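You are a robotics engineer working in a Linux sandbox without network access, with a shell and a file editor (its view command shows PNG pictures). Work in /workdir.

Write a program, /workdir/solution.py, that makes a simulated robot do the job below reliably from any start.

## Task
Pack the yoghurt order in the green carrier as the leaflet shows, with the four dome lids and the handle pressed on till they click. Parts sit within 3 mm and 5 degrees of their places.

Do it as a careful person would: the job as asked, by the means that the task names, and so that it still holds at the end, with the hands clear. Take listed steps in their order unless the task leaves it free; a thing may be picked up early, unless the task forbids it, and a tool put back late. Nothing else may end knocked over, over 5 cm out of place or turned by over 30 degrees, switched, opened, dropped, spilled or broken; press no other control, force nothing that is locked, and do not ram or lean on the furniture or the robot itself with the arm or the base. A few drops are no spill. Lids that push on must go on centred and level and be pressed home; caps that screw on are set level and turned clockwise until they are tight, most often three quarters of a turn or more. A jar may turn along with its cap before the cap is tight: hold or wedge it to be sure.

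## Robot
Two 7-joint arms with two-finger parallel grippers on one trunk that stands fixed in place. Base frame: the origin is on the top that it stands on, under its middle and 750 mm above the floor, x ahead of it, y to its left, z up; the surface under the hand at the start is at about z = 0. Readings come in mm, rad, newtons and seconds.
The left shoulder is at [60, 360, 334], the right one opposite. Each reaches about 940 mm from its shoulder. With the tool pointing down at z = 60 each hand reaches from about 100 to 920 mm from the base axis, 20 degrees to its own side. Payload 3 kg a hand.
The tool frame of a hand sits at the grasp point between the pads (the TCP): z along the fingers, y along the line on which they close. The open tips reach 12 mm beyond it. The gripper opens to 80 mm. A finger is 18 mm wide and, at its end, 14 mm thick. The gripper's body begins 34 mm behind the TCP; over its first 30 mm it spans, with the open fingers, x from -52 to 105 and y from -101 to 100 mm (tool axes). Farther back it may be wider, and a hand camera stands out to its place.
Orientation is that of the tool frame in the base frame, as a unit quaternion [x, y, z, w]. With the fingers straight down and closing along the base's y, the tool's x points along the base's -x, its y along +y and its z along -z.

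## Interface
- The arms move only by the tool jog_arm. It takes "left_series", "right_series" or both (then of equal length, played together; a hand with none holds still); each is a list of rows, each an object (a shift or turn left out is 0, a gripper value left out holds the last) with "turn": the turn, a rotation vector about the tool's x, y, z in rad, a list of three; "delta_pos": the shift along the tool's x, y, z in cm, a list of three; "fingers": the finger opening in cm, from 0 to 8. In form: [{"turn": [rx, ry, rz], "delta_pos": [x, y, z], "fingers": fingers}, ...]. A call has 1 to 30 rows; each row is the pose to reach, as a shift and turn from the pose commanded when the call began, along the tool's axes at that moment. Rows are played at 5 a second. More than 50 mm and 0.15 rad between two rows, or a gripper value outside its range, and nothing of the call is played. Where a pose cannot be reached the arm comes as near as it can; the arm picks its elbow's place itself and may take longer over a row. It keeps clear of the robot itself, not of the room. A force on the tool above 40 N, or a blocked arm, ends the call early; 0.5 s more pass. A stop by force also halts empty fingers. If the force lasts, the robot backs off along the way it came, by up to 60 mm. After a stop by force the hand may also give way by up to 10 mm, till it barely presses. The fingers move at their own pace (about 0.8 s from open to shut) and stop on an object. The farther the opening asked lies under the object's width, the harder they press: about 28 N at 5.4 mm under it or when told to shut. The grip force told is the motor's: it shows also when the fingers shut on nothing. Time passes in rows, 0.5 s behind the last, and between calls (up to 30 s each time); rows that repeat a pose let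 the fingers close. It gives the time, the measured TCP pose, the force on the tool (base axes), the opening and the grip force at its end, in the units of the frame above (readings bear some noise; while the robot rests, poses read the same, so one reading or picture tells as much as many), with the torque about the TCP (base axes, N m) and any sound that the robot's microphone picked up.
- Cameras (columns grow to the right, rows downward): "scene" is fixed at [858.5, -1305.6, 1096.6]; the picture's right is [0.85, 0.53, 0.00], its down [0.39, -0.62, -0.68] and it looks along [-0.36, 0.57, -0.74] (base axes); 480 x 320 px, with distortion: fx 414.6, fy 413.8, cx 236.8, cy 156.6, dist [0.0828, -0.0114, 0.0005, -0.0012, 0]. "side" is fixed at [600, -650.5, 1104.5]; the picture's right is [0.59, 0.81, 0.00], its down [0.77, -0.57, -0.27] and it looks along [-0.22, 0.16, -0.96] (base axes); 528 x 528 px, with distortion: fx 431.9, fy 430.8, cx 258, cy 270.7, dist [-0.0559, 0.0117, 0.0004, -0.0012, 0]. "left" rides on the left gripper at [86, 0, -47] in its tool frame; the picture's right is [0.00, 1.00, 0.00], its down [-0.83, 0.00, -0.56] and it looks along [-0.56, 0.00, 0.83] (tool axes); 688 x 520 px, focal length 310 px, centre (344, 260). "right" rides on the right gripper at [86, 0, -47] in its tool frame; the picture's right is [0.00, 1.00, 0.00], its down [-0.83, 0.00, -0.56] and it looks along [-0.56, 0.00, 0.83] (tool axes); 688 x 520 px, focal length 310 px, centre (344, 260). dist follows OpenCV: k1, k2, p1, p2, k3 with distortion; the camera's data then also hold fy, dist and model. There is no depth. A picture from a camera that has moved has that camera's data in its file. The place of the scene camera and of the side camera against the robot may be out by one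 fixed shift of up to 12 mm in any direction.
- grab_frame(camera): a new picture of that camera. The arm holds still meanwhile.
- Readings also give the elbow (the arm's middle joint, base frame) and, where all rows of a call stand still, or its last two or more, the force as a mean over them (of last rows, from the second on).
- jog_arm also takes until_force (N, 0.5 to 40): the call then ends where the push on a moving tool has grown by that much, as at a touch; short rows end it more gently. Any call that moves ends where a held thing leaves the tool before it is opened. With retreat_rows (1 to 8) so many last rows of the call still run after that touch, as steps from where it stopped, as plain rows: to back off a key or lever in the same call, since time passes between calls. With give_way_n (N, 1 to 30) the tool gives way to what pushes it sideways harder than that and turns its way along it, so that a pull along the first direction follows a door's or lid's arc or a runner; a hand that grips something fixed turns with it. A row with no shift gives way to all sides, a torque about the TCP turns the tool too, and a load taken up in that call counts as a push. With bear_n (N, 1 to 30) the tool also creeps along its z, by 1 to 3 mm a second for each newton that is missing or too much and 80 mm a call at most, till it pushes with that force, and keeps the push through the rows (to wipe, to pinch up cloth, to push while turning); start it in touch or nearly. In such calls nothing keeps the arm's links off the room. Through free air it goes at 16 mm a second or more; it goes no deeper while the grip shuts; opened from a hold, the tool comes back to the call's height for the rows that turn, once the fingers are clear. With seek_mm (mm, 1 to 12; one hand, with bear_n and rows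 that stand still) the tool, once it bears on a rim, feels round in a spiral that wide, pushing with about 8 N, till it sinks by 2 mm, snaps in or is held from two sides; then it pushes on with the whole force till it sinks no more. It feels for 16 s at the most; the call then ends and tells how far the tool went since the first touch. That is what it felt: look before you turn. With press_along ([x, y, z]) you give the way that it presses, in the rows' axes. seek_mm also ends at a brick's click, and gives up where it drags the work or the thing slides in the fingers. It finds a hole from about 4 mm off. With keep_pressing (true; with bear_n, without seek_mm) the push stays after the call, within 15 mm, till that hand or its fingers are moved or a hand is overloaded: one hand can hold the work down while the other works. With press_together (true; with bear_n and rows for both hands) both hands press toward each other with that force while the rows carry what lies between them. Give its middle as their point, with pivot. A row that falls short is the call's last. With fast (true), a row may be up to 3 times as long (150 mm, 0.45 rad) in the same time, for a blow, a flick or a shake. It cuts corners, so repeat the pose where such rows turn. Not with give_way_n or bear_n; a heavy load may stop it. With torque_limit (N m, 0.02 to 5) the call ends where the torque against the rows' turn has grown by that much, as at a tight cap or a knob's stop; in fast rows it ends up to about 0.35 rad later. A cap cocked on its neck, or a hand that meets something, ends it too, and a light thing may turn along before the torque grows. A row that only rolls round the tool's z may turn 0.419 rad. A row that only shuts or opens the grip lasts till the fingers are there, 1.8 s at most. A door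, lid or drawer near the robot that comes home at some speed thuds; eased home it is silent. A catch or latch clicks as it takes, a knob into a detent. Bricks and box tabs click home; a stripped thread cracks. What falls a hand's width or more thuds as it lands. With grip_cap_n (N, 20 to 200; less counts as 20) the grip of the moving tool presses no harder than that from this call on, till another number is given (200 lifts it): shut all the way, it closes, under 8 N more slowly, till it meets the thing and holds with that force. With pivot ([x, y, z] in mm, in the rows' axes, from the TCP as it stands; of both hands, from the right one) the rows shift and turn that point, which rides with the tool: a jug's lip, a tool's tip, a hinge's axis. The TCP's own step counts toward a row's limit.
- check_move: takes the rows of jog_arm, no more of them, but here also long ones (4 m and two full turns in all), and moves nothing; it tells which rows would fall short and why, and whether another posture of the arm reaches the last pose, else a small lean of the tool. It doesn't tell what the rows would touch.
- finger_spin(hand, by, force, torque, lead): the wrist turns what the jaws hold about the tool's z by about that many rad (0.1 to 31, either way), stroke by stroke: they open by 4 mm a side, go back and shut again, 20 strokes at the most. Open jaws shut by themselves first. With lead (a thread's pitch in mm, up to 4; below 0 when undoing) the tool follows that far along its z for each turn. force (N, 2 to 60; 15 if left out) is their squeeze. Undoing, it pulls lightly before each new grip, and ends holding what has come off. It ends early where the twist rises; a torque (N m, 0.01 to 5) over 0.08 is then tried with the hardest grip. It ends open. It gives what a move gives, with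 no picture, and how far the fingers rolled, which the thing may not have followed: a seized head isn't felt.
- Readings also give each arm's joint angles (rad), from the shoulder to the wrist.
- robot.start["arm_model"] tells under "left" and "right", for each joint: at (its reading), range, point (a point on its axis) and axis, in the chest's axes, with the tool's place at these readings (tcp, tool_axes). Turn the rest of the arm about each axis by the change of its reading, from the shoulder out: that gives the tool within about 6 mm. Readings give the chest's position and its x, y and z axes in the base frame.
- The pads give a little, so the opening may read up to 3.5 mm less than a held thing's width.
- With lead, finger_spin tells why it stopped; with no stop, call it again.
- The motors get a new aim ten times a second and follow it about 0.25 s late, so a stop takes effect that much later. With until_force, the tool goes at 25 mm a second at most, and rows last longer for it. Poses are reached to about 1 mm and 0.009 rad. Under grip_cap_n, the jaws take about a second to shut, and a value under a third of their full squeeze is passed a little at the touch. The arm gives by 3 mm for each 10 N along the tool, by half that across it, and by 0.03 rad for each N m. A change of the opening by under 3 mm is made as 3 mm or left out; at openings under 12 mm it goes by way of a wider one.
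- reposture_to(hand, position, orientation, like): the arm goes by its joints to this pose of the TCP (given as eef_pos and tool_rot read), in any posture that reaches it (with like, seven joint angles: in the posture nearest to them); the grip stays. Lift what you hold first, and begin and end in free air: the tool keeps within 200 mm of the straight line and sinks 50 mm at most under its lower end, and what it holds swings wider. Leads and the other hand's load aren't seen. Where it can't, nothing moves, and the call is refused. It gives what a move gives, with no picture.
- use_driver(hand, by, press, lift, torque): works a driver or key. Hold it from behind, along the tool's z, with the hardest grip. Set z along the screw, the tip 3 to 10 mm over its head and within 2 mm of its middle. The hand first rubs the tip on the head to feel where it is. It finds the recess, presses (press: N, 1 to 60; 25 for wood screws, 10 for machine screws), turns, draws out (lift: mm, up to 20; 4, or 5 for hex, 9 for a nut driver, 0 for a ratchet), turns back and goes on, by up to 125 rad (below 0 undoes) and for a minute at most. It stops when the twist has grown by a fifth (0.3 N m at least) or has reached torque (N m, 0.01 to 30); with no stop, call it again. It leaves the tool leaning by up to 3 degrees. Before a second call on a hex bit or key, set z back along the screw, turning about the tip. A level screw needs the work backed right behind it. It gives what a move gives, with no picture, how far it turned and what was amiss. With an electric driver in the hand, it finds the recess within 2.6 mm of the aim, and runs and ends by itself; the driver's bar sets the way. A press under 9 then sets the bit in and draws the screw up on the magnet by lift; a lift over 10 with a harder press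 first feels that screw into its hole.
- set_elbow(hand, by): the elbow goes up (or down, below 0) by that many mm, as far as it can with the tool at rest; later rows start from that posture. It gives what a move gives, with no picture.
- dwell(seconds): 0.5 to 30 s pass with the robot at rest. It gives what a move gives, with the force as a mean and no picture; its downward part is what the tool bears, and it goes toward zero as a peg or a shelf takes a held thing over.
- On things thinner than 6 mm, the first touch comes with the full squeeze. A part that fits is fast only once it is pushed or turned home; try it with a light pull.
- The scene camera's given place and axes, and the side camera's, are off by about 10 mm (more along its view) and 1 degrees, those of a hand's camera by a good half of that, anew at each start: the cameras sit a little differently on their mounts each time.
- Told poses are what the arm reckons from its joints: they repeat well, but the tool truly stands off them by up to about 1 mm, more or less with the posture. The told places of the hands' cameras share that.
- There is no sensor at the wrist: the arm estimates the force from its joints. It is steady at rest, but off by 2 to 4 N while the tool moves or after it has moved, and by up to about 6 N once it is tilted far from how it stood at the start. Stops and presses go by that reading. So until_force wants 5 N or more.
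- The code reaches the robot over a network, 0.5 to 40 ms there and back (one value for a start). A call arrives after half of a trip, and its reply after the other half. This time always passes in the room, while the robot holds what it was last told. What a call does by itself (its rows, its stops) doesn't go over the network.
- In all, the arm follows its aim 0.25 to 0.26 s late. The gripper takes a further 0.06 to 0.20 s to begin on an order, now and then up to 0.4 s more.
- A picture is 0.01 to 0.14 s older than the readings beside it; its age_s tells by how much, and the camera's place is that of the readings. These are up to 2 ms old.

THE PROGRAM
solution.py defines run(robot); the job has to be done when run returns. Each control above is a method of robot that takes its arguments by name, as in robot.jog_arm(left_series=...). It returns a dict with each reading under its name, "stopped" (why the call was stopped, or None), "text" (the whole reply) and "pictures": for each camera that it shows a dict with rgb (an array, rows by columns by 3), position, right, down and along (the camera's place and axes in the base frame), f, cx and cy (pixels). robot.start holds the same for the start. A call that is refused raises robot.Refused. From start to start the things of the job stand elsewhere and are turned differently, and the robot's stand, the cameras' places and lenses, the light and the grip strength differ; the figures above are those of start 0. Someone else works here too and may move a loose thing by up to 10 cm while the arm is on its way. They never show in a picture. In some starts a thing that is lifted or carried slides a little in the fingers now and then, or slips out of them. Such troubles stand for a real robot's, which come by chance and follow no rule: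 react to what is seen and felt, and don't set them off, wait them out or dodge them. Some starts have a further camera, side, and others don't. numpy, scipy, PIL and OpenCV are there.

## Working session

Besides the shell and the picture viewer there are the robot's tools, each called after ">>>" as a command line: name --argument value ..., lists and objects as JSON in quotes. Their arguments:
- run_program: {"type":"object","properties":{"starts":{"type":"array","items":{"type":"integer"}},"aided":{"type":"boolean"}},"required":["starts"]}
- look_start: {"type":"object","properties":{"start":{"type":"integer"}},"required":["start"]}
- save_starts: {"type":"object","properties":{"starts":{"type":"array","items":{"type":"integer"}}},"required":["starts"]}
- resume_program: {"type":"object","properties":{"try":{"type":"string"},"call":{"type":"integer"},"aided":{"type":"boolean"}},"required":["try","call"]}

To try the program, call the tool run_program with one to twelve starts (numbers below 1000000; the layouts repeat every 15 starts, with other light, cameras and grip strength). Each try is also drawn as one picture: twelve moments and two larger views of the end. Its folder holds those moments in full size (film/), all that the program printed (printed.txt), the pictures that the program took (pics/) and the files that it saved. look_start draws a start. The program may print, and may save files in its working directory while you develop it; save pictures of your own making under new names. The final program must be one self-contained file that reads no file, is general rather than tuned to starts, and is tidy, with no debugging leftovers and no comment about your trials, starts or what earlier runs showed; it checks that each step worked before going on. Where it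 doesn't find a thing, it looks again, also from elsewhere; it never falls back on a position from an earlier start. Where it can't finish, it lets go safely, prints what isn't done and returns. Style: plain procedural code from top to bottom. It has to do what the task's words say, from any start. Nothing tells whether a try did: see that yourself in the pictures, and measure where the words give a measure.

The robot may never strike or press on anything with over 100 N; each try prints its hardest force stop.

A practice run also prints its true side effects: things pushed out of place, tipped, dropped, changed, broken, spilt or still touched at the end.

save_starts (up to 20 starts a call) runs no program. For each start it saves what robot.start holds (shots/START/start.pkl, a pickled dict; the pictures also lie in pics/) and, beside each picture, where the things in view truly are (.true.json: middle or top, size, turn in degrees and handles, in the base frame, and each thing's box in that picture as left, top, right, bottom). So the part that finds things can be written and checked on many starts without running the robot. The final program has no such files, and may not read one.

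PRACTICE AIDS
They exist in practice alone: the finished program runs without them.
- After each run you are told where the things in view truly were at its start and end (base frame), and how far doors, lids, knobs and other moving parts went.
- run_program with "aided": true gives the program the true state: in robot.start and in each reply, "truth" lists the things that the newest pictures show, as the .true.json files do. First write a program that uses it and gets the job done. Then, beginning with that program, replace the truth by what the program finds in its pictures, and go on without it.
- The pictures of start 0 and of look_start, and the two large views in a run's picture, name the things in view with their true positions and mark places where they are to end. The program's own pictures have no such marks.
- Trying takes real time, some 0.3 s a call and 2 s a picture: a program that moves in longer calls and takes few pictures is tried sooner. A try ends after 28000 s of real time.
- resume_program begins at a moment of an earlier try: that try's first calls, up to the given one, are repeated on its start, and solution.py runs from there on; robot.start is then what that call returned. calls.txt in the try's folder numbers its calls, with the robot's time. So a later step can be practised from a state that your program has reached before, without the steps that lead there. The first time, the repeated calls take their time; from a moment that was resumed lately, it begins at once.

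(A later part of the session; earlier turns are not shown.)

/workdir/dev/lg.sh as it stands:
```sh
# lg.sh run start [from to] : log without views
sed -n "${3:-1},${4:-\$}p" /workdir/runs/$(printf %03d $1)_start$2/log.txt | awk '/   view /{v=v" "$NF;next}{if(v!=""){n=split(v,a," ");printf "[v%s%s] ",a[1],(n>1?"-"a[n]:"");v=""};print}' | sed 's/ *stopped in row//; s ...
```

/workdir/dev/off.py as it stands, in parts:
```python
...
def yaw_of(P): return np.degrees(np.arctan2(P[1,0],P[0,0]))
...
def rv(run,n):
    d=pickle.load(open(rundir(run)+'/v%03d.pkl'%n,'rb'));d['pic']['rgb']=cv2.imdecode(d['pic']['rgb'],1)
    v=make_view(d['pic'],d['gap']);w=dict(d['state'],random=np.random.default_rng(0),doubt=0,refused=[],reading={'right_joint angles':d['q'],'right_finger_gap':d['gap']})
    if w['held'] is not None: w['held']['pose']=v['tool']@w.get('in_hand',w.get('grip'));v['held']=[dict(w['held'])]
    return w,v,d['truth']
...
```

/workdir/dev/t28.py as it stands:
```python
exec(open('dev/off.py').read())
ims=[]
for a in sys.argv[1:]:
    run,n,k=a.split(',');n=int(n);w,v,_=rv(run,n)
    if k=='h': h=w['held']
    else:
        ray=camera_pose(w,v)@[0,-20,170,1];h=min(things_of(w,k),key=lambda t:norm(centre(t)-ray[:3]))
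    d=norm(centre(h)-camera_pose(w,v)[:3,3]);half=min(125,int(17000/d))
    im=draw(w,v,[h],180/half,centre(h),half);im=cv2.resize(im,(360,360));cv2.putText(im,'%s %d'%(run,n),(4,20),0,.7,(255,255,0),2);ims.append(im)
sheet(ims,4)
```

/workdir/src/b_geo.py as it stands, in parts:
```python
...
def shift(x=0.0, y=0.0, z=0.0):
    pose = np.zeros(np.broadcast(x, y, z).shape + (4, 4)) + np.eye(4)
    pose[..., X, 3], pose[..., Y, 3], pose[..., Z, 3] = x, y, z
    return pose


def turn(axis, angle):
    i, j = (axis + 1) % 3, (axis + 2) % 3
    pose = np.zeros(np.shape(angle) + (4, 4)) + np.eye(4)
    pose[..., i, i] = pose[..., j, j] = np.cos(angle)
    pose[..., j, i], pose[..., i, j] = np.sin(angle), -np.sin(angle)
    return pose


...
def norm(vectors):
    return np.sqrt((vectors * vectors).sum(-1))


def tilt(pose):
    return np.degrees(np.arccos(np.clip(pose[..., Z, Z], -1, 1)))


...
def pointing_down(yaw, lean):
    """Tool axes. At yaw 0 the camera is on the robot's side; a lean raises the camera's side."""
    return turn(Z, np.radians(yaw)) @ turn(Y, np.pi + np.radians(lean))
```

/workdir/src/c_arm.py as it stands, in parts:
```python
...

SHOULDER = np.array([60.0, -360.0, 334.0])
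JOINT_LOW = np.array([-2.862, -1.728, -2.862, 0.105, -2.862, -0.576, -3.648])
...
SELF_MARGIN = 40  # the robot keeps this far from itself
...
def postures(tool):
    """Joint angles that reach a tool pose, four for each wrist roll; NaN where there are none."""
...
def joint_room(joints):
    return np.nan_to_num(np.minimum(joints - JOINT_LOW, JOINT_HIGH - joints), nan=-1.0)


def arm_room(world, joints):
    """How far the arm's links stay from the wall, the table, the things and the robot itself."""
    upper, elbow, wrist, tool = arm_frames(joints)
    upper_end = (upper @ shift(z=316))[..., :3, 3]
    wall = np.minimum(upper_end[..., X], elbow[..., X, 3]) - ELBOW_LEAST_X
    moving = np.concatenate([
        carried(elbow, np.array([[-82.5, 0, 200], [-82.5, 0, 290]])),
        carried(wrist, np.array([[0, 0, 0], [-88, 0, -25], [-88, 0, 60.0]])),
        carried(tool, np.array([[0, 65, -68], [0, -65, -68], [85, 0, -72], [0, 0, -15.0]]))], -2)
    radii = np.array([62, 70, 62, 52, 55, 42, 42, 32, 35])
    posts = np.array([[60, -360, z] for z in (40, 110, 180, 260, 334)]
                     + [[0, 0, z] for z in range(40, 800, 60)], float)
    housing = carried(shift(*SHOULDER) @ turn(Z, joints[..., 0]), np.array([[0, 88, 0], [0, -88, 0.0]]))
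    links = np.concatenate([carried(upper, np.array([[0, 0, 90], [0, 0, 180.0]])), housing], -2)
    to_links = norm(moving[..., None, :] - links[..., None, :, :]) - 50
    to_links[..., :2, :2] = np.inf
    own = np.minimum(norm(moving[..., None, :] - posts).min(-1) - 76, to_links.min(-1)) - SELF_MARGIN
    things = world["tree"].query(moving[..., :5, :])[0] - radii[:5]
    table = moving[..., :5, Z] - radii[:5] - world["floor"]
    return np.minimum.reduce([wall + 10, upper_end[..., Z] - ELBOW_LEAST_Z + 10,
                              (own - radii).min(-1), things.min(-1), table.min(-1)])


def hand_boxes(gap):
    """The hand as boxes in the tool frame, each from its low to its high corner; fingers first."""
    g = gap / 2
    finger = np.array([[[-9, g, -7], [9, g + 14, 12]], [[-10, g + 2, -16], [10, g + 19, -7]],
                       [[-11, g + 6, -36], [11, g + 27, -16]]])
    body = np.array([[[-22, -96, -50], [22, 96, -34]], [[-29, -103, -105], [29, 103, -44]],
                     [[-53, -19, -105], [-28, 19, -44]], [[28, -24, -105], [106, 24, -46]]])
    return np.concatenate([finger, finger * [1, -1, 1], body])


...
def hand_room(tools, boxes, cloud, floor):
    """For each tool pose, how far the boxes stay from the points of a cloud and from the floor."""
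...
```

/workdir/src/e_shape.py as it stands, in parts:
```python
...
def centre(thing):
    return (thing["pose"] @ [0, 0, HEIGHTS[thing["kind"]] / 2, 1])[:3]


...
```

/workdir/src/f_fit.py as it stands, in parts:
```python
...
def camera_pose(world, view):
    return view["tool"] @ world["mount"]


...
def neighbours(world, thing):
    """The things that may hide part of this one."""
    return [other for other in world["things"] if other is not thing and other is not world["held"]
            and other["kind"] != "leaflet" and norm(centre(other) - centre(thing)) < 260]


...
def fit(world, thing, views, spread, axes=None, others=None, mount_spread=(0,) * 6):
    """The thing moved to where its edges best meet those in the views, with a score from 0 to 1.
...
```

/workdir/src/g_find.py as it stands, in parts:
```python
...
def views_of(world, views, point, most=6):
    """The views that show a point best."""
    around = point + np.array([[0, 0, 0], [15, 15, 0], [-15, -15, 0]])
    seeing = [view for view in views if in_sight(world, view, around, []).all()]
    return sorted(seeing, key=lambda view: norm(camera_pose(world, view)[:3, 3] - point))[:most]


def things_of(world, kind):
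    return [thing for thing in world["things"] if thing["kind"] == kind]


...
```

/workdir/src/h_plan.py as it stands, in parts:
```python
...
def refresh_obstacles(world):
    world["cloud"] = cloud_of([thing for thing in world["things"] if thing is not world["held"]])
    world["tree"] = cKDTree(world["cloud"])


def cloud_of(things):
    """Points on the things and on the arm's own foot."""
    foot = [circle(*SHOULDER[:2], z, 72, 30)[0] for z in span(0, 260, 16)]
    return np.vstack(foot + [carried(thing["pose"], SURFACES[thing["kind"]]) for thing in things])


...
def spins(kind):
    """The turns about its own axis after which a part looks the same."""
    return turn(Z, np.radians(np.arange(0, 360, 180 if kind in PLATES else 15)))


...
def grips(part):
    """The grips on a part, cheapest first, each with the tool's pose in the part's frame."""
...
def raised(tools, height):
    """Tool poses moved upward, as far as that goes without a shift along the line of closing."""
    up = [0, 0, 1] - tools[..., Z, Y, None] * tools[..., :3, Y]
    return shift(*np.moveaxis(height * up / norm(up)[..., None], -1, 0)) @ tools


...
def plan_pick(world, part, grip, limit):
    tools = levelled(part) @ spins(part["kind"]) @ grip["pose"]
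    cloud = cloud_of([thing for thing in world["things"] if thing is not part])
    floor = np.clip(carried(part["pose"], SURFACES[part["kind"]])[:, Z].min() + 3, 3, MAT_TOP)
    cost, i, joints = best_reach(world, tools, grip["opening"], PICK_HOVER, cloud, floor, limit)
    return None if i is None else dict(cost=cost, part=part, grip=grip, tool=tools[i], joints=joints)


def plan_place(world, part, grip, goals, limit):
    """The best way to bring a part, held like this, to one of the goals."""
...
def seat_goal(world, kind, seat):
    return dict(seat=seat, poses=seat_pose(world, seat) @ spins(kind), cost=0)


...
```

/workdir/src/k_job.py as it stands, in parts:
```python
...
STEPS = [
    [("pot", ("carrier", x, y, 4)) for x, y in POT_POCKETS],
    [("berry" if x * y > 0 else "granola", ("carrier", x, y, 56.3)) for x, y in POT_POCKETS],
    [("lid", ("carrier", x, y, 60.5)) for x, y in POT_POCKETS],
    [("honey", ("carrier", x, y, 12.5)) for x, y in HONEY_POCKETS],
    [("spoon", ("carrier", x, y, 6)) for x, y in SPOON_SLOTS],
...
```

View /workdir/pics/m.png

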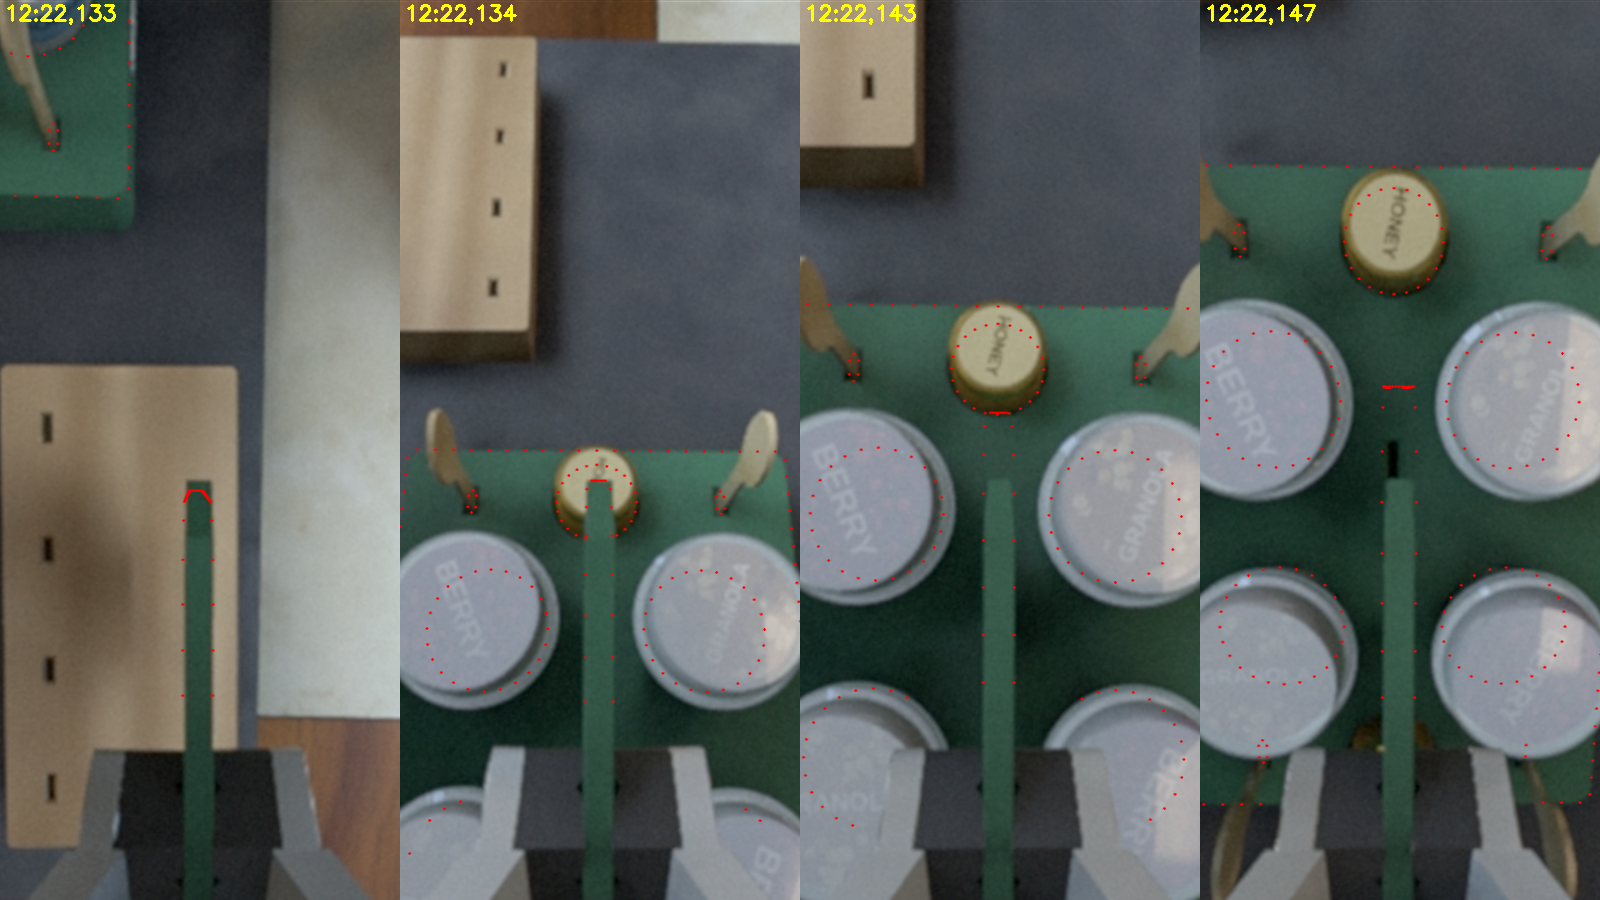

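```bash
cd /workdir && for s in 5 27 8; do echo == $s; W=170 sh dev/lg.sh 12 $s | grep -E -B1 -A2 "SLID"; done | grep -vE " carrier 0.[4-9]"; echo; W=150 sh dev/lg.sh 12 8 | awk '/PLAN lid/{p++} p>=1' | grep -E "PLAN|SLIP|LOST|no plan|gone|cands|NO WAY|bring None|set aside|see 0.[012]|gripped" | head -70
```

```text
== 5
 640.4 c420 bring ((0.9), 0, array([0. , -0.3, -0.6, 2.7, 0.3, 1. , 0.8]))
[v132] 647.3 c425 held 0.23 0.59 19 [-7.2 0.6 -5.4] [0. -9.5 0. ] 3.80 17.10 SLID
--
 723.3 c493 bring ((0.7), 0, array([-0.6, -0.1, -0.1, 2.6, 0.5, 1.2, 0.6]))
[v152] 725.0 c495 held 0.28 0.48 53 [11.2 -0.3 7.4] [0. 10.6 -0. ] 3.80 17.20 SLID
== 27
 408.4 c263 lifted 50.20 18.50
[v85] 408.4 c264 held 0.10 0.32 133 [-0.9 -0.2 3. ] [0.8 23.3 -0.1] 50.20 18.50 SLID
 408.4 c264 bring ((0.6), 0, array([-0.4, 0.2, -0. , 2.4, 0. , 1. , -3.1]))
[v86] 413.9 c266 held 0.26 0.28 133 [-0.2 -0. 0.2] [0.1 -0.2 -0. ] 50.20 17.70 
== 8
 480.0 c276 below 0.43 40 [-0.1 -0.2 0. ] [-0.6 0.7]
[v90] 481.8 c278 held 0.16 0.34 134 [2.8 -0.4 1.9] [-0.2 -24.3 -0.1] 53.50 16.60 SLID
--
1003.5 c658 lifted 53.50 18.40
[v212] 1003.5 c659 held 0.16 0.37 128 [0.1 0.3 -6.7] [-0.2 2.8 0. ] 53.50 18.40 SLID
1003.5 c659 bring ((3.2), 0, array([-0.4, -0.2, -0. , 2.9, 0. , 0.6, 0.1]))
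[v213] 1006.1 c661 held 0.31 0.32 128 [-0.1 0. 0.1] [0.1 0. 0. ] 53.50 17.70 

 307.2 c191 PLAN lid (45, 45) [459.7 -533.3 20.7] 0.43 cost 3.36 lean 50.00 w 58 drop 0 True
 333.6 c198 gripped 50.80 16.40
 337.2 c201 SLIP lid [398.4 -434. 178.2] 32.70
 337.2 c201 LOST 32.70 0.10 [398.4 -434. 178.2]
 345.8 c209 cands lid [((0.45), 487, -380, 20)]
 345.8 c209 PLAN lid (45, 45) [442.5 -741.7 20.6] 0.21 cost 4.12 lean 50.00 w 58 drop 0 True
 373.5 c216 gripped 51.20 17.40
 392.5 c229 PLAN lid (-45, 45) [347.4 -900.2 17. ] 10.13 cost 2.81 lean 30.00 w 58 drop 0 True
[v77] 406.8 c234 see 0.03 156 [0.3 1. -0.1] 10.99 
[v78-80] 418.4 c243 gone lid [348. -900.9 18. ] 0.04
 418.4 c243 cands lid [((0.58), 301, -977, 14)]
 418.4 c243 PLAN lid (-45, 45) [443. -895. 18.1] 9.47 cost 3.42 lean 40.00 w 58 drop 0 True
 441.8 c250 gripped 52.10 16.00
 459.3 c262 PLAN lid (45, -45) [487.1 -380.2 19.7] 18.66 cost 1.44 lean 20.00 w 58 drop 0 True
[v86] 468.1 c267 see 0.28 156 [1.4 1.9 0.9] 21.82 
[v87] 470.6 c269 see 0.21 156 [0.8 1.4 0.9] 22.41 
 474.4 c271 gripped 54.10 17.90
 536.7 c325 set aside [408.3 -716.4 29.3] 0.48
[v107-109] 547.4 c333 PLAN lid (45, -45) [409.4 -717.4 31.6] 5.88 cost 1.97 lean 20.00 w 58 drop 0 True
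 562.4 c340 gripped 0.00 9.10
[v112-114] 574.1 c348 PLAN lid (45, -45) [409. -717.2 34.4] 8.74 cost 1.81 lean 20.00 w 58 drop 0 True
 588.0 c355 gripped 0.00 10.50
[v117-119] 599.4 c363 gone lid [409.2 -718. 33.6] 0.03
 599.4 c363 cands lid [((0.52), 416, -698, 29)]
 599.4 c363 PLAN lid (45, -45) [302. -975.4 14.2] 0.91 cost 2.30 lean 20.00 w 58 drop 0 True
 619.5 c370 gripped 50.80 18.20
 639.4 c383 PLAN lid (-45, -45) [416.2 -697.8 29. ] 6.57 cost 1.36 lean 10.00 w 58 drop 0 True
 649.4 c390 gripped 53.10 18.50
 723.2 c453 set aside [408.1 -716. 27.2] 0.10
 734.5 c461 PLAN lid (-45, -45) [407.2 -714.4 29.6] 5.74 cost 1.74 lean 20.00 w 58 drop 0 True
 747.0 c468 gripped 0.00 25.50
 758.6 c476 gone lid [407.7 -715.7 33. ] 0.04
 758.6 c476 cands lid [((0.53), 423, -691, 29)]
 758.6 c476 PLAN lid (-45, -45) [422.8 -691.2 28.5] 7.14 cost 1.83 lean 20.00 w 58 drop 0 True
 775.3 c483 gripped 0.70 31.80
[v157-159] 786.6 c491 gone lid [423.2 -690.3 29.6] 0.03
 786.6 c491 cands lid [((0.52), 433, -659, 26)]
 786.6 c491 PLAN lid (-45, -45) [432.5 -658.9 25.8] 6.09 cost 1.89 lean 20.00 w 58 drop 0 True
 800.4 c498 gripped 53.50 16.80
 874.2 c561 SLIP lid [414.6 -715.9 43. ] 35.00
 876.1 c562 set aside [409.4 -715.7 31.1] 0.66
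[v182-184] 886.8 c570 gone lid [409.4 -715.7 31.1] 0.03
 886.8 c570 cands lid [((0.52), 416, -744, 23)]
 886.8 c570 PLAN lid (-45, -45) [416. -744.1 23.2] 9.56 cost 2.21 lean 20.00 w 58 drop 0 True
 900.9 c577 gripped 53.50 17.60
 978.8 c642 set aside [344.9 -748.1 25.3] 0.14
[v207-209] 990.2 c650 PLAN lid (-45, -45) [346.1 -748.7 25.4] 6.37 cost 2.64 lean 10.00 w 58 drop 0 True
1002.0 c657 gripped 53.80 16.10
1083.8 c721 bring None
1083.8 c721 bring None
1083.8 c721 bring None
1083.8 c721 LOST 53.10 19.20 [372.9 -538.2 242.6]
1085.4 c722 SLIP lid [372.2 -537.4 242.4] 77.90
1095.5 c731 cands lid [((0.49), 409, -637, 22)]
1095.5 c731 PLAN lid (-45, -45) [409. -637.5 22. ] 14.92 cost 2.97 lean 30.00 w 58 drop 0 True
1112.1 c738 gripped 0.70 15.00
1123.3 c746 gone lid [410.3 -637.7 28.6] 0.04
1123.3 c746 cands lid [((0.51), 387, -658, 26)]
```

```bash
cd /workdir && W=170 sh dev/lg.sh 12 8 | awk '/c191 PLAN/{p=1} p' | head -16; python3 dev/t28.py 12:8,66,h 12:8,86,lid 12:8,87,lid 12:8,88,h 12:27,83,lid 12:27,84,lid 12:27,85,h 12:27,86,h 2>&1 | tail -3; W=170 sh dev/lg.sh 12 27 | grep -B8 -A14 SLID
```

```text
 307.2 c191 PLAN lid (45, 45) [459.7 -533.3 20.7] 0.43 cost 3.36 lean 50.00 w 58 drop 0 True
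[v65] 328.0 c194 see 0.49 152 [1. -0.4 0.5] 3.79 
[v66] 329.8 c196 see 0.44 152 [0.3 -0.2 1.4] 3.24 
 333.6 c198 gripped 50.80 16.40
 335.1 c199 lifted 50.20 17.20
[v67] 335.1 c200 held 0.24 0.37 120 [-0.5 -0.5 0.7] [0.2 -6.4 -0.2] 50.20 17.20 
 335.1 c200 bring ((1.9), 0, array([0.2, -0. , 0. , 2.8, -0.5, 1.3, -0.2]))
 337.2 c201 SLIP lid [398.4 -434. 178.2] 32.70
 337.2 c201 ! stopped (right hand): the held thing left the tool thud [-21.6 -16.9 -3.9] 
 337.2 c201 LOST 32.70 0.10 [398.4 -434. 178.2]
[v68-70] 345.8 c209 carrier 0.56 555 [-0.8 0.1 0. ]
 345.8 c209 cands lid [((0.45), 487, -380, 20)]
 345.8 c209 PLAN lid (45, 45) [442.5 -741.7 20.6] 0.21 cost 4.12 lean 50.00 w 58 drop 0 True
[v71] 367.8 c212 see 0.48 152 [0.9 -2. -0.5] 2.48 err [0.4 0.3 0.1] tilt 0
[v72] 369.6 c214 see 0.46 152 [0.2 -0.3 -0.1] 0.87 err [0.5 -0.1 0. ] tilt 0
 373.5 c216 gripped 51.20 17.40
    return (thing["pose"] @ [0, 0, HEIGHTS[thing["kind"]] / 2, 1])[:3]
            ~~~~~^^^^^^^^
TypeError: 'NoneType' object is not subscriptable
 388.4 c251 inserted 2.48 [1.1, -0.3, 0.3] 60.20
 391.6 c252 ! 13 FORCE snap [-0.5 0.1 -13.5] 
 391.6 c252 pressed 22 -0.52 [1.1, -1.3, -0.7] 60.00
 395.7 c255 PLAN lid (-45, -45) [573.1 -903.1 24.2] 16.26 cost 0.70 lean -0.00 w 58 drop 0 True
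[v83] 400.6 c258 see 0.18 156 [1.3 0.9 -1.3] 14.41 
[v84] 402.5 c260 see 0.17 156 [-0.3 -1.4 -0.5] 14.39 
 406.6 c262 gripped 50.90 18.80
 408.4 c263 lifted 50.20 18.50
[v85] 408.4 c264 held 0.10 0.32 133 [-0.9 -0.2 3. ] [0.8 23.3 -0.1] 50.20 18.50 SLID
 408.4 c264 bring ((0.6), 0, array([-0.4, 0.2, -0. , 2.4, 0. , 1. , -3.1]))
[v86] 413.9 c266 held 0.26 0.28 133 [-0.2 -0. 0.2] [0.1 -0.2 -0. ] 50.20 17.70 
 413.9 c266 carrier 0.49 116 [1. 0.3 0.6]
 413.9 c266 below 0.37 95 [0.4 0.3 -0.2] [1.8 -1.8]
[v87] 416.1 c268 held 0.11 0.30 134 [1.4 -0.1 -0.3] [0.1 0.2 -0. ] 55.40 36.70 
 416.1 c268 carrier 0.51 106 [0.3 0. -0.2]
 416.1 c268 below 0.31 76 [0.1 -0.1 -0.4] [2.2 -1.5]
 419.9 c270 inserted 2.91 [0.3, 1.0, 0.8] 57.80
 422.9 c271 ! 12 FORCE snap [-5. -0.3 -13.1] 
 422.9 c271 pressed 22 0.01 [0.3, 1.4, 1.6] 57.80
 427.0 c274 PLAN honey (101, 0) [388.7 -107.9 30.6] 0.50 cost 5.91 lean 20.00 w 33 drop 6 True
[v88] 455.4 c277 see 0.67 135 [0.2 -1. 0.7] 0.60 err [-1. 0.2 0.3] tilt 0
[v89] 457.2 c279 see 0.65 134 [0. -0.1 -0.7] 0.54 err [-1. 0.1 -0.4] tilt 0
 461.0 c281 gripped 32.60 17.50
```

```bash
cd /workdir && python3 dev/t28.py 12:8,66,lid 12:8,67,h 12:8,86,lid 12:8,87,lid 12:8,88,h 12:8,91,h 12:27,83,lid 12:27,85,h 2>&1 | tail -3
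```

```text
(no output)
```

View /workdir/pics/m.png

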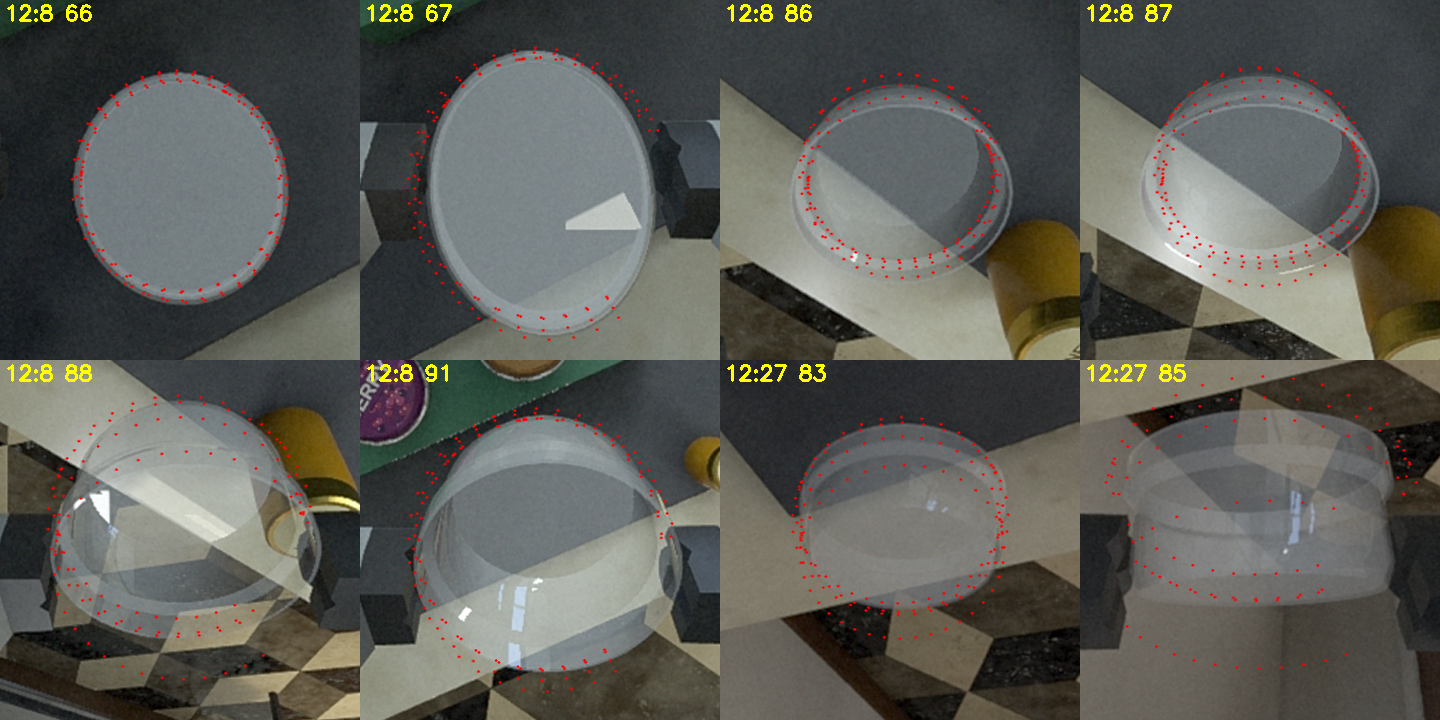

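```bash
cd /workdir && cat > dev/t52.py <<'E'
exec(open('dev/off.py').read())
w,v,T=rv(sys.argv[1],int(sys.argv[2]));refresh_obstacles(w)
h=things_of(w,'handle')[0];print(centre(h),yaw_of(h['pose']),tilt(h['pose']),things_of(w,'carrier')[0]['pose'][:3,3],yaw_of(things_of(w,'carrier')[0]['pose']))
g0=grips(h)[0];goal=seat_goal(w,'handle',STEPS[5][0][1])
for lean in range(-40,81,10):
    level=118+12*np.cos(np.radians(lean))+9*abs(np.sin(np.radians(lean)));g=dict(g0,pose=shift(z=level)@pointing_down(0,lean))
    a=plan_pick(w,h,g,99);b=plan_place(w,h,g,[goal],99)
    tools=h['pose']@spins('handle')@g['pose'];info=[]
    for t in tools:
        J=postures(t);m=joint_room(J).min(-1);ok=m>.05
        info.append('%.2f/%s'%(m.max(),'%.0f'%arm_room(w,J[ok]).max() if ok.any() else '-'))
    print(lean,a and (round(a['cost'],1),a['joints']),b and round(b['cost'],1),info)
E
python3 dev/t52.py 12:14 140
```

```text
[ 174.09 -156.12   80.72] 91.43581871873656 0.5029089284199673 [ 401.24 -441.6     8.33] 110.45522764765984
-40 None 1.0 ['0.01/-', '0.36/1']
-30 None 1.0 ['0.06/-53', '0.26/8']
-20 None 0.8 ['0.13/6', '0.14/2']
-10 None 0.8 ['0.19/13', '0.03/-']
0 None 1.8 ['0.07/10', '0.07/10']
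10 None 0.6 ['0.04/-', '0.19/37']
20 None 0.7 ['0.15/-1', '0.13/7']
30 None 0.7 ['0.25/8', '0.06/-52']
40 None 0.8 ['0.36/1', '0.02/-']
50 None 1.0 ['0.45/-4', '0.01/-']
60 None 0.9 ['0.55/-10', '0.04/-']
70 None 0.9 ['0.64/-15', '0.11/-40']
80 None None ['0.72/-17', '0.19/-45']
```

```bash
cd /workdir && cat > dev/t53.py <<'E'
exec(open('dev/off.py').read())
src=open('src/c_arm.py').read();a=src.index('def arm_room');b=src.index('def hand_boxes')
exec(src[a:b].replace('def arm_room','def parts').replace('np.minimum.reduce(','np.array(').replace('(own - radii).min(-1), things.min(-1), table.min(-1)]','(own - radii).min(-1), things.min(-1), table.min(-1),(own - radii).argmin(-1),(norm(moving[..., None, :] - posts).min(-1) - 76-SELF_MARGIN-radii).min(-1)]'))
w,v,T=rv(sys.argv[1],int(sys.argv[2]));refresh_obstacles(w)
h=things_of(w,'handle')[0];g0=grips(h)[0]
print(things_of(w,'leaflet')[0]['pose'][:3,3],yaw_of(things_of(w,'leaflet')[0]['pose']))
for lean in range(-40,61,10):
    level=118+12*np.cos(np.radians(lean))+9*abs(np.sin(np.radians(lean)));g=dict(g0,pose=shift(z=level)@pointing_down(0,lean))
    for t in h['pose']@spins('handle')@g['pose']:
        J=postures(np.array([raised(t,60),t]));m=joint_room(J).min(-1).min(0);ok=m>.05
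        if not ok.any(): continue
        J=J[:,ok];r=arm_room(w,J).min(0);i=r.argmax()
        print(lean,'%.0f'%r[i],J[1,i],parts(w,J[1,i]).round(),parts(w,J[0,i]).round(),'%.0f'%hand_room(t,hand_boxes(24),cloud_of([x for x in w['things'] if x is not h]),0))
E
python3 dev/t53.py 12:14 140
```

```text
[  80.74 -685.16    0.  ] -8.766815432197603
-40 1 [-0.55  0.89  1.65  2.72 -0.87  1.63 -2.74] [380. 102.   1.  65. 193.   6.   1.] [381.  79.   2. 120. 253.   6.   2.] 30
-30 -53 [-1.5   0.46  1.89  2.98 -2.73 -0.14  1.53] [179. 187. -53.  50. 208.   3. -19.] [ 94. 184.  -3.  71. 268.   3.  -3.] 30
-30 8 [ 2.34 -0.75 -1.3   2.84 -0.84  1.37 -2.87] [320. 135.   8.  71. 208.   6.   8.] [327.  98.   8. 129. 268.   6.   8.] 30
-20 6 [ 1.37 -0.26 -0.77  2.92 -2.66 -0.25  1.7 ] [154. 210.   6.  69. 218.   7.   6.] [ 75. 196.   8.  92. 278.   7.   8.] 30
-20 2 [-1.32  0.53  2.32  2.99 -0.64  1.   -3.12] [211. 176.   2.  76. 218.   1.  16.] [219. 133.  16. 136. 278.   6.  16.] 30
20 -1 [-1.27  0.56  2.27  2.98 -0.67  1.02  0.05] [219. 172.  -1.  76. 218.   1.  16.] [229. 128.  12. 136. 278.   7.  16.] 30
20 6 [ 1.38 -0.26 -0.77  2.91 -2.67 -0.25 -1.43] [155. 210.   6.  69. 218.   3.   7.] [ 77. 196.  23.  92. 278.   4.  23.] 30
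30 8 [ 0.63 -0.33  0.62  2.91 -0.01  0.99 -0.42] [ 86. 202.   8.  71. 208.   5.   8.] [ 76. 183.   8. 129. 268.   5.   8.] 30
30 -52 [-1.51  0.46  1.89  2.99 -2.71 -0.14 -1.64] [179. 188. -52.  50. 208.   3. -19.] [ 92. 185.  -3.  71. 268.   3.  -3.] 30
40 1 [-0.55  0.87  1.66  2.72 -0.86  1.61  0.39] [375. 109.   1.  65. 193.   5.   1.] [376.  86.   2. 120. 253.   5.   2.] 30
50 -4 [ 2.78 -0.96 -1.62  2.61 -0.84  1.8   0.47] [411.  86.  -4.  59. 175.   5.  -4.] [407.  77.  -4. 110. 235.   5.  -4.] 30
60 -10 [-0.25  1.28  1.44  2.48 -0.87  2.13  0.68] [463.  -5. -10.  53. 153.   5. -10.] [455.   9. -10.  98. 213.   5. -10.] 30
```

```bash
cd /workdir && cat > dev/t54.py <<'E'
exec(open('dev/off.py').read())
for run,c in (('12:27',(576.6,-905.35,16.8)),('11:12',(576.6,-905.35,16.8)),('11:7',(579.8,-827,17)),('11:10',(473.4,-896.4,18.2))):
    w,_,_=rv(run,18);V=[rv(run,n)[1] for n in range(17)]
    t=min(things_of(w,'lid'),key=lambda t:norm(centre(t)-c));near=views_of(w,V,centre(t));oth=neighbours(w,t)
    print(run,centre(t),tilt(t['pose']),t['score'],[int(norm(camera_pose(w,v)[:3,3]-c)) for v in near])
    R=[]
    for a in np.radians(np.arange(0,360,60)):
        for z in (17,):
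            P=shift(*centre(t)[:2],z)@turn(Z,a)@turn(Y,.17)@shift(z=-11.6)
            u=fit(w,dict(t,pose=P),near,[2.4,2.4,1.8,5.4,5.4,0],others=oth);R.append(u)
    for u in sorted(R,key=lambda u:-u['score'])[:4]: print('    %.2f'%u['score'],centre(u),'%.1f'%tilt(u['pose']),u['pose'][:2,2])
E
python3 dev/t54.py
```

```text
12:27 [ 573.15 -903.12   24.19] 16.259224525202242 0.31789735988872453 [405, 421, 509]
    0.31 [ 574.07 -903.83   21.07] 16.8 [-0.13  0.26]
    0.30 [ 575.89 -905.08   17.19] 12.2 [0.21 0.01]
    0.30 [ 575.9  -905.08   17.16] 12.0 [ 0.21 -0.  ]
    0.30 [ 574.24 -903.91   20.65] 16.1 [-0.14  0.24]
11:12 [ 574.16 -903.01   24.24] 17.653046227765802 0.3011436178806927 [408, 428, 519]
    0.29 [ 575.   -904.01   21.31] 17.3 [-0.13  0.27]
    0.28 [ 575.05 -904.3    20.78] 15.5 [-0.15  0.22]
    0.28 [ 576.93 -905.27   17.15] 11.4 [0.2 0. ]
    0.27 [ 576.96 -905.33   17.05] 11.3 [ 0.2  -0.01]
11:7 [ 577.31 -825.84   21.48] 12.929807822020985 0.3194330301122084 [397, 398]
    0.32 [ 577.85 -826.3    19.82] 11.8 [-0.18  0.1 ]
    0.31 [ 578.96 -826.62   18.22] 6.7 [0.02 0.12]
    0.31 [ 577.74 -826.19   19.91] 11.9 [-0.16  0.13]
    0.31 [ 577.9  -826.5    19.53] 10.2 [-0.16  0.07]
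11:10 [ 473.52 -895.54   19.08] 13.807978472123084 0.3644518523458228 [379, 391, 415, 503]
    0.43 [ 473.54 -896.58   18.49] 13.9 [ 0.   -0.24]
    0.36 [ 473.32 -896.04   18.11] 5.0 [-0.08 -0.02]
    0.36 [ 473.53 -896.37   17.23] 4.7 [-0.01 -0.08]
    0.36 [ 473.49 -895.72   18.21] 12.6 [0.   0.22]
```

```bash
cd /workdir && cat > dev/st.py <<'E'
import sys,glob,re,collections
import numpy as np
S=collections.defaultdict(list)
for d in sum([glob.glob('/workdir/runs/%03d_*'%int(a)) for a in sys.argv[1:]],[]):
    plan=None
    for l in open(d+'/log.txt'):
        t=l.split()
        if len(t)<4: continue
        if t[2]=='PLAN': plan=t[3]+('F' if ' w 2 ' in l else '')
        if t[2] in('see','confirm'): S[t[2],plan].append(float(t[3]))
        if t[2]=='held': S['held',plan].append(float(t[4]))
for k in sorted(S): print(k,len(S[k]),np.round(sorted(S[k])[:9],2),np.median(S[k]))
E
python3 dev/st.py 11 12
```

```text
('confirm', 'berry') 41 [0.35 0.39 0.4  0.4  0.41 0.42 0.43 0.44 0.44] 0.48
('confirm', 'granola') 41 [0.39 0.4  0.41 0.43 0.43 0.43 0.45 0.45 0.45] 0.49
('confirm', 'handle') 2 [0.6  0.62] 0.61
('confirm', 'honey') 39 [0.31 0.37 0.55 0.56 0.57 0.59 0.61 0.61 0.61] 0.68
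('confirm', 'pot') 80 [0.48 0.49 0.5  0.51 0.51 0.52 0.52 0.53 0.54] 0.625
('confirm', 'spoon') 62 [0.38 0.41 0.42 0.42 0.44 0.45 0.45 0.46 0.47] 0.56
('confirm', 'spoonF') 17 [0.   0.31 0.32 0.33 0.34 0.38 0.4  0.4  0.44] 0.44
('held', 'berry') 123 [0.27 0.27 0.27 0.29 0.3  0.3  0.3  0.31 0.31] 0.43
('held', 'granola') 120 [0.29 0.3  0.3  0.31 0.31 0.31 0.31 0.32 0.32] 0.41
('held', 'handle') 134 [0.29 0.32 0.32 0.33 0.34 0.35 0.35 0.37 0.37] 0.59
('held', 'honey') 118 [0.42 0.42 0.44 0.46 0.47 0.47 0.49 0.49 0.51] 0.68
('held', 'lid') 305 [0.1  0.16 0.16 0.18 0.18 0.18 0.18 0.18 0.19] 0.39
('held', 'pot') 270 [0.21 0.25 0.25 0.26 0.26 0.26 0.26 0.26 0.26] 0.59
('held', 'spoon') 194 [0.38 0.4  0.43 0.44 0.44 0.44 0.45 0.45 0.45] 0.62
('held', 'spoonF') 70 [0.   0.   0.   0.16 0.22 0.26 0.29 0.29 0.31] 0.44
('see', 'berry') 82 [0.35 0.36 0.37 0.37 0.38 0.38 0.39 0.39 0.39] 0.46
('see', 'granola') 86 [0.39 0.39 0.39 0.4  0.41 0.42 0.43 0.44 0.44] 0.5
('see', 'handle') 38 [0.42 0.43 0.45 0.46 0.47 0.48 0.51 0.52 0.53] 0.62
('see', 'honey') 82 [0.38 0.39 0.41 0.42 0.43 0.45 0.46 0.46 0.48] 0.685
('see', 'lid') 212 [0.03 0.12 0.12 0.12 0.12 0.13 0.13 0.14 0.14] 0.44
('see', 'pot') 174 [0.45 0.45 0.45 0.46 0.47 0.47 0.47 0.49 0.5 ] 0.62
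('see', 'spoon') 124 [0.24 0.25 0.25 0.27 0.28 0.28 0.28 0.29 0.3 ] 0.395
('see', 'spoonF') 30 [0.29 0.29 0.3  0.3  0.32 0.32 0.32 0.35 0.36] 0.43
```

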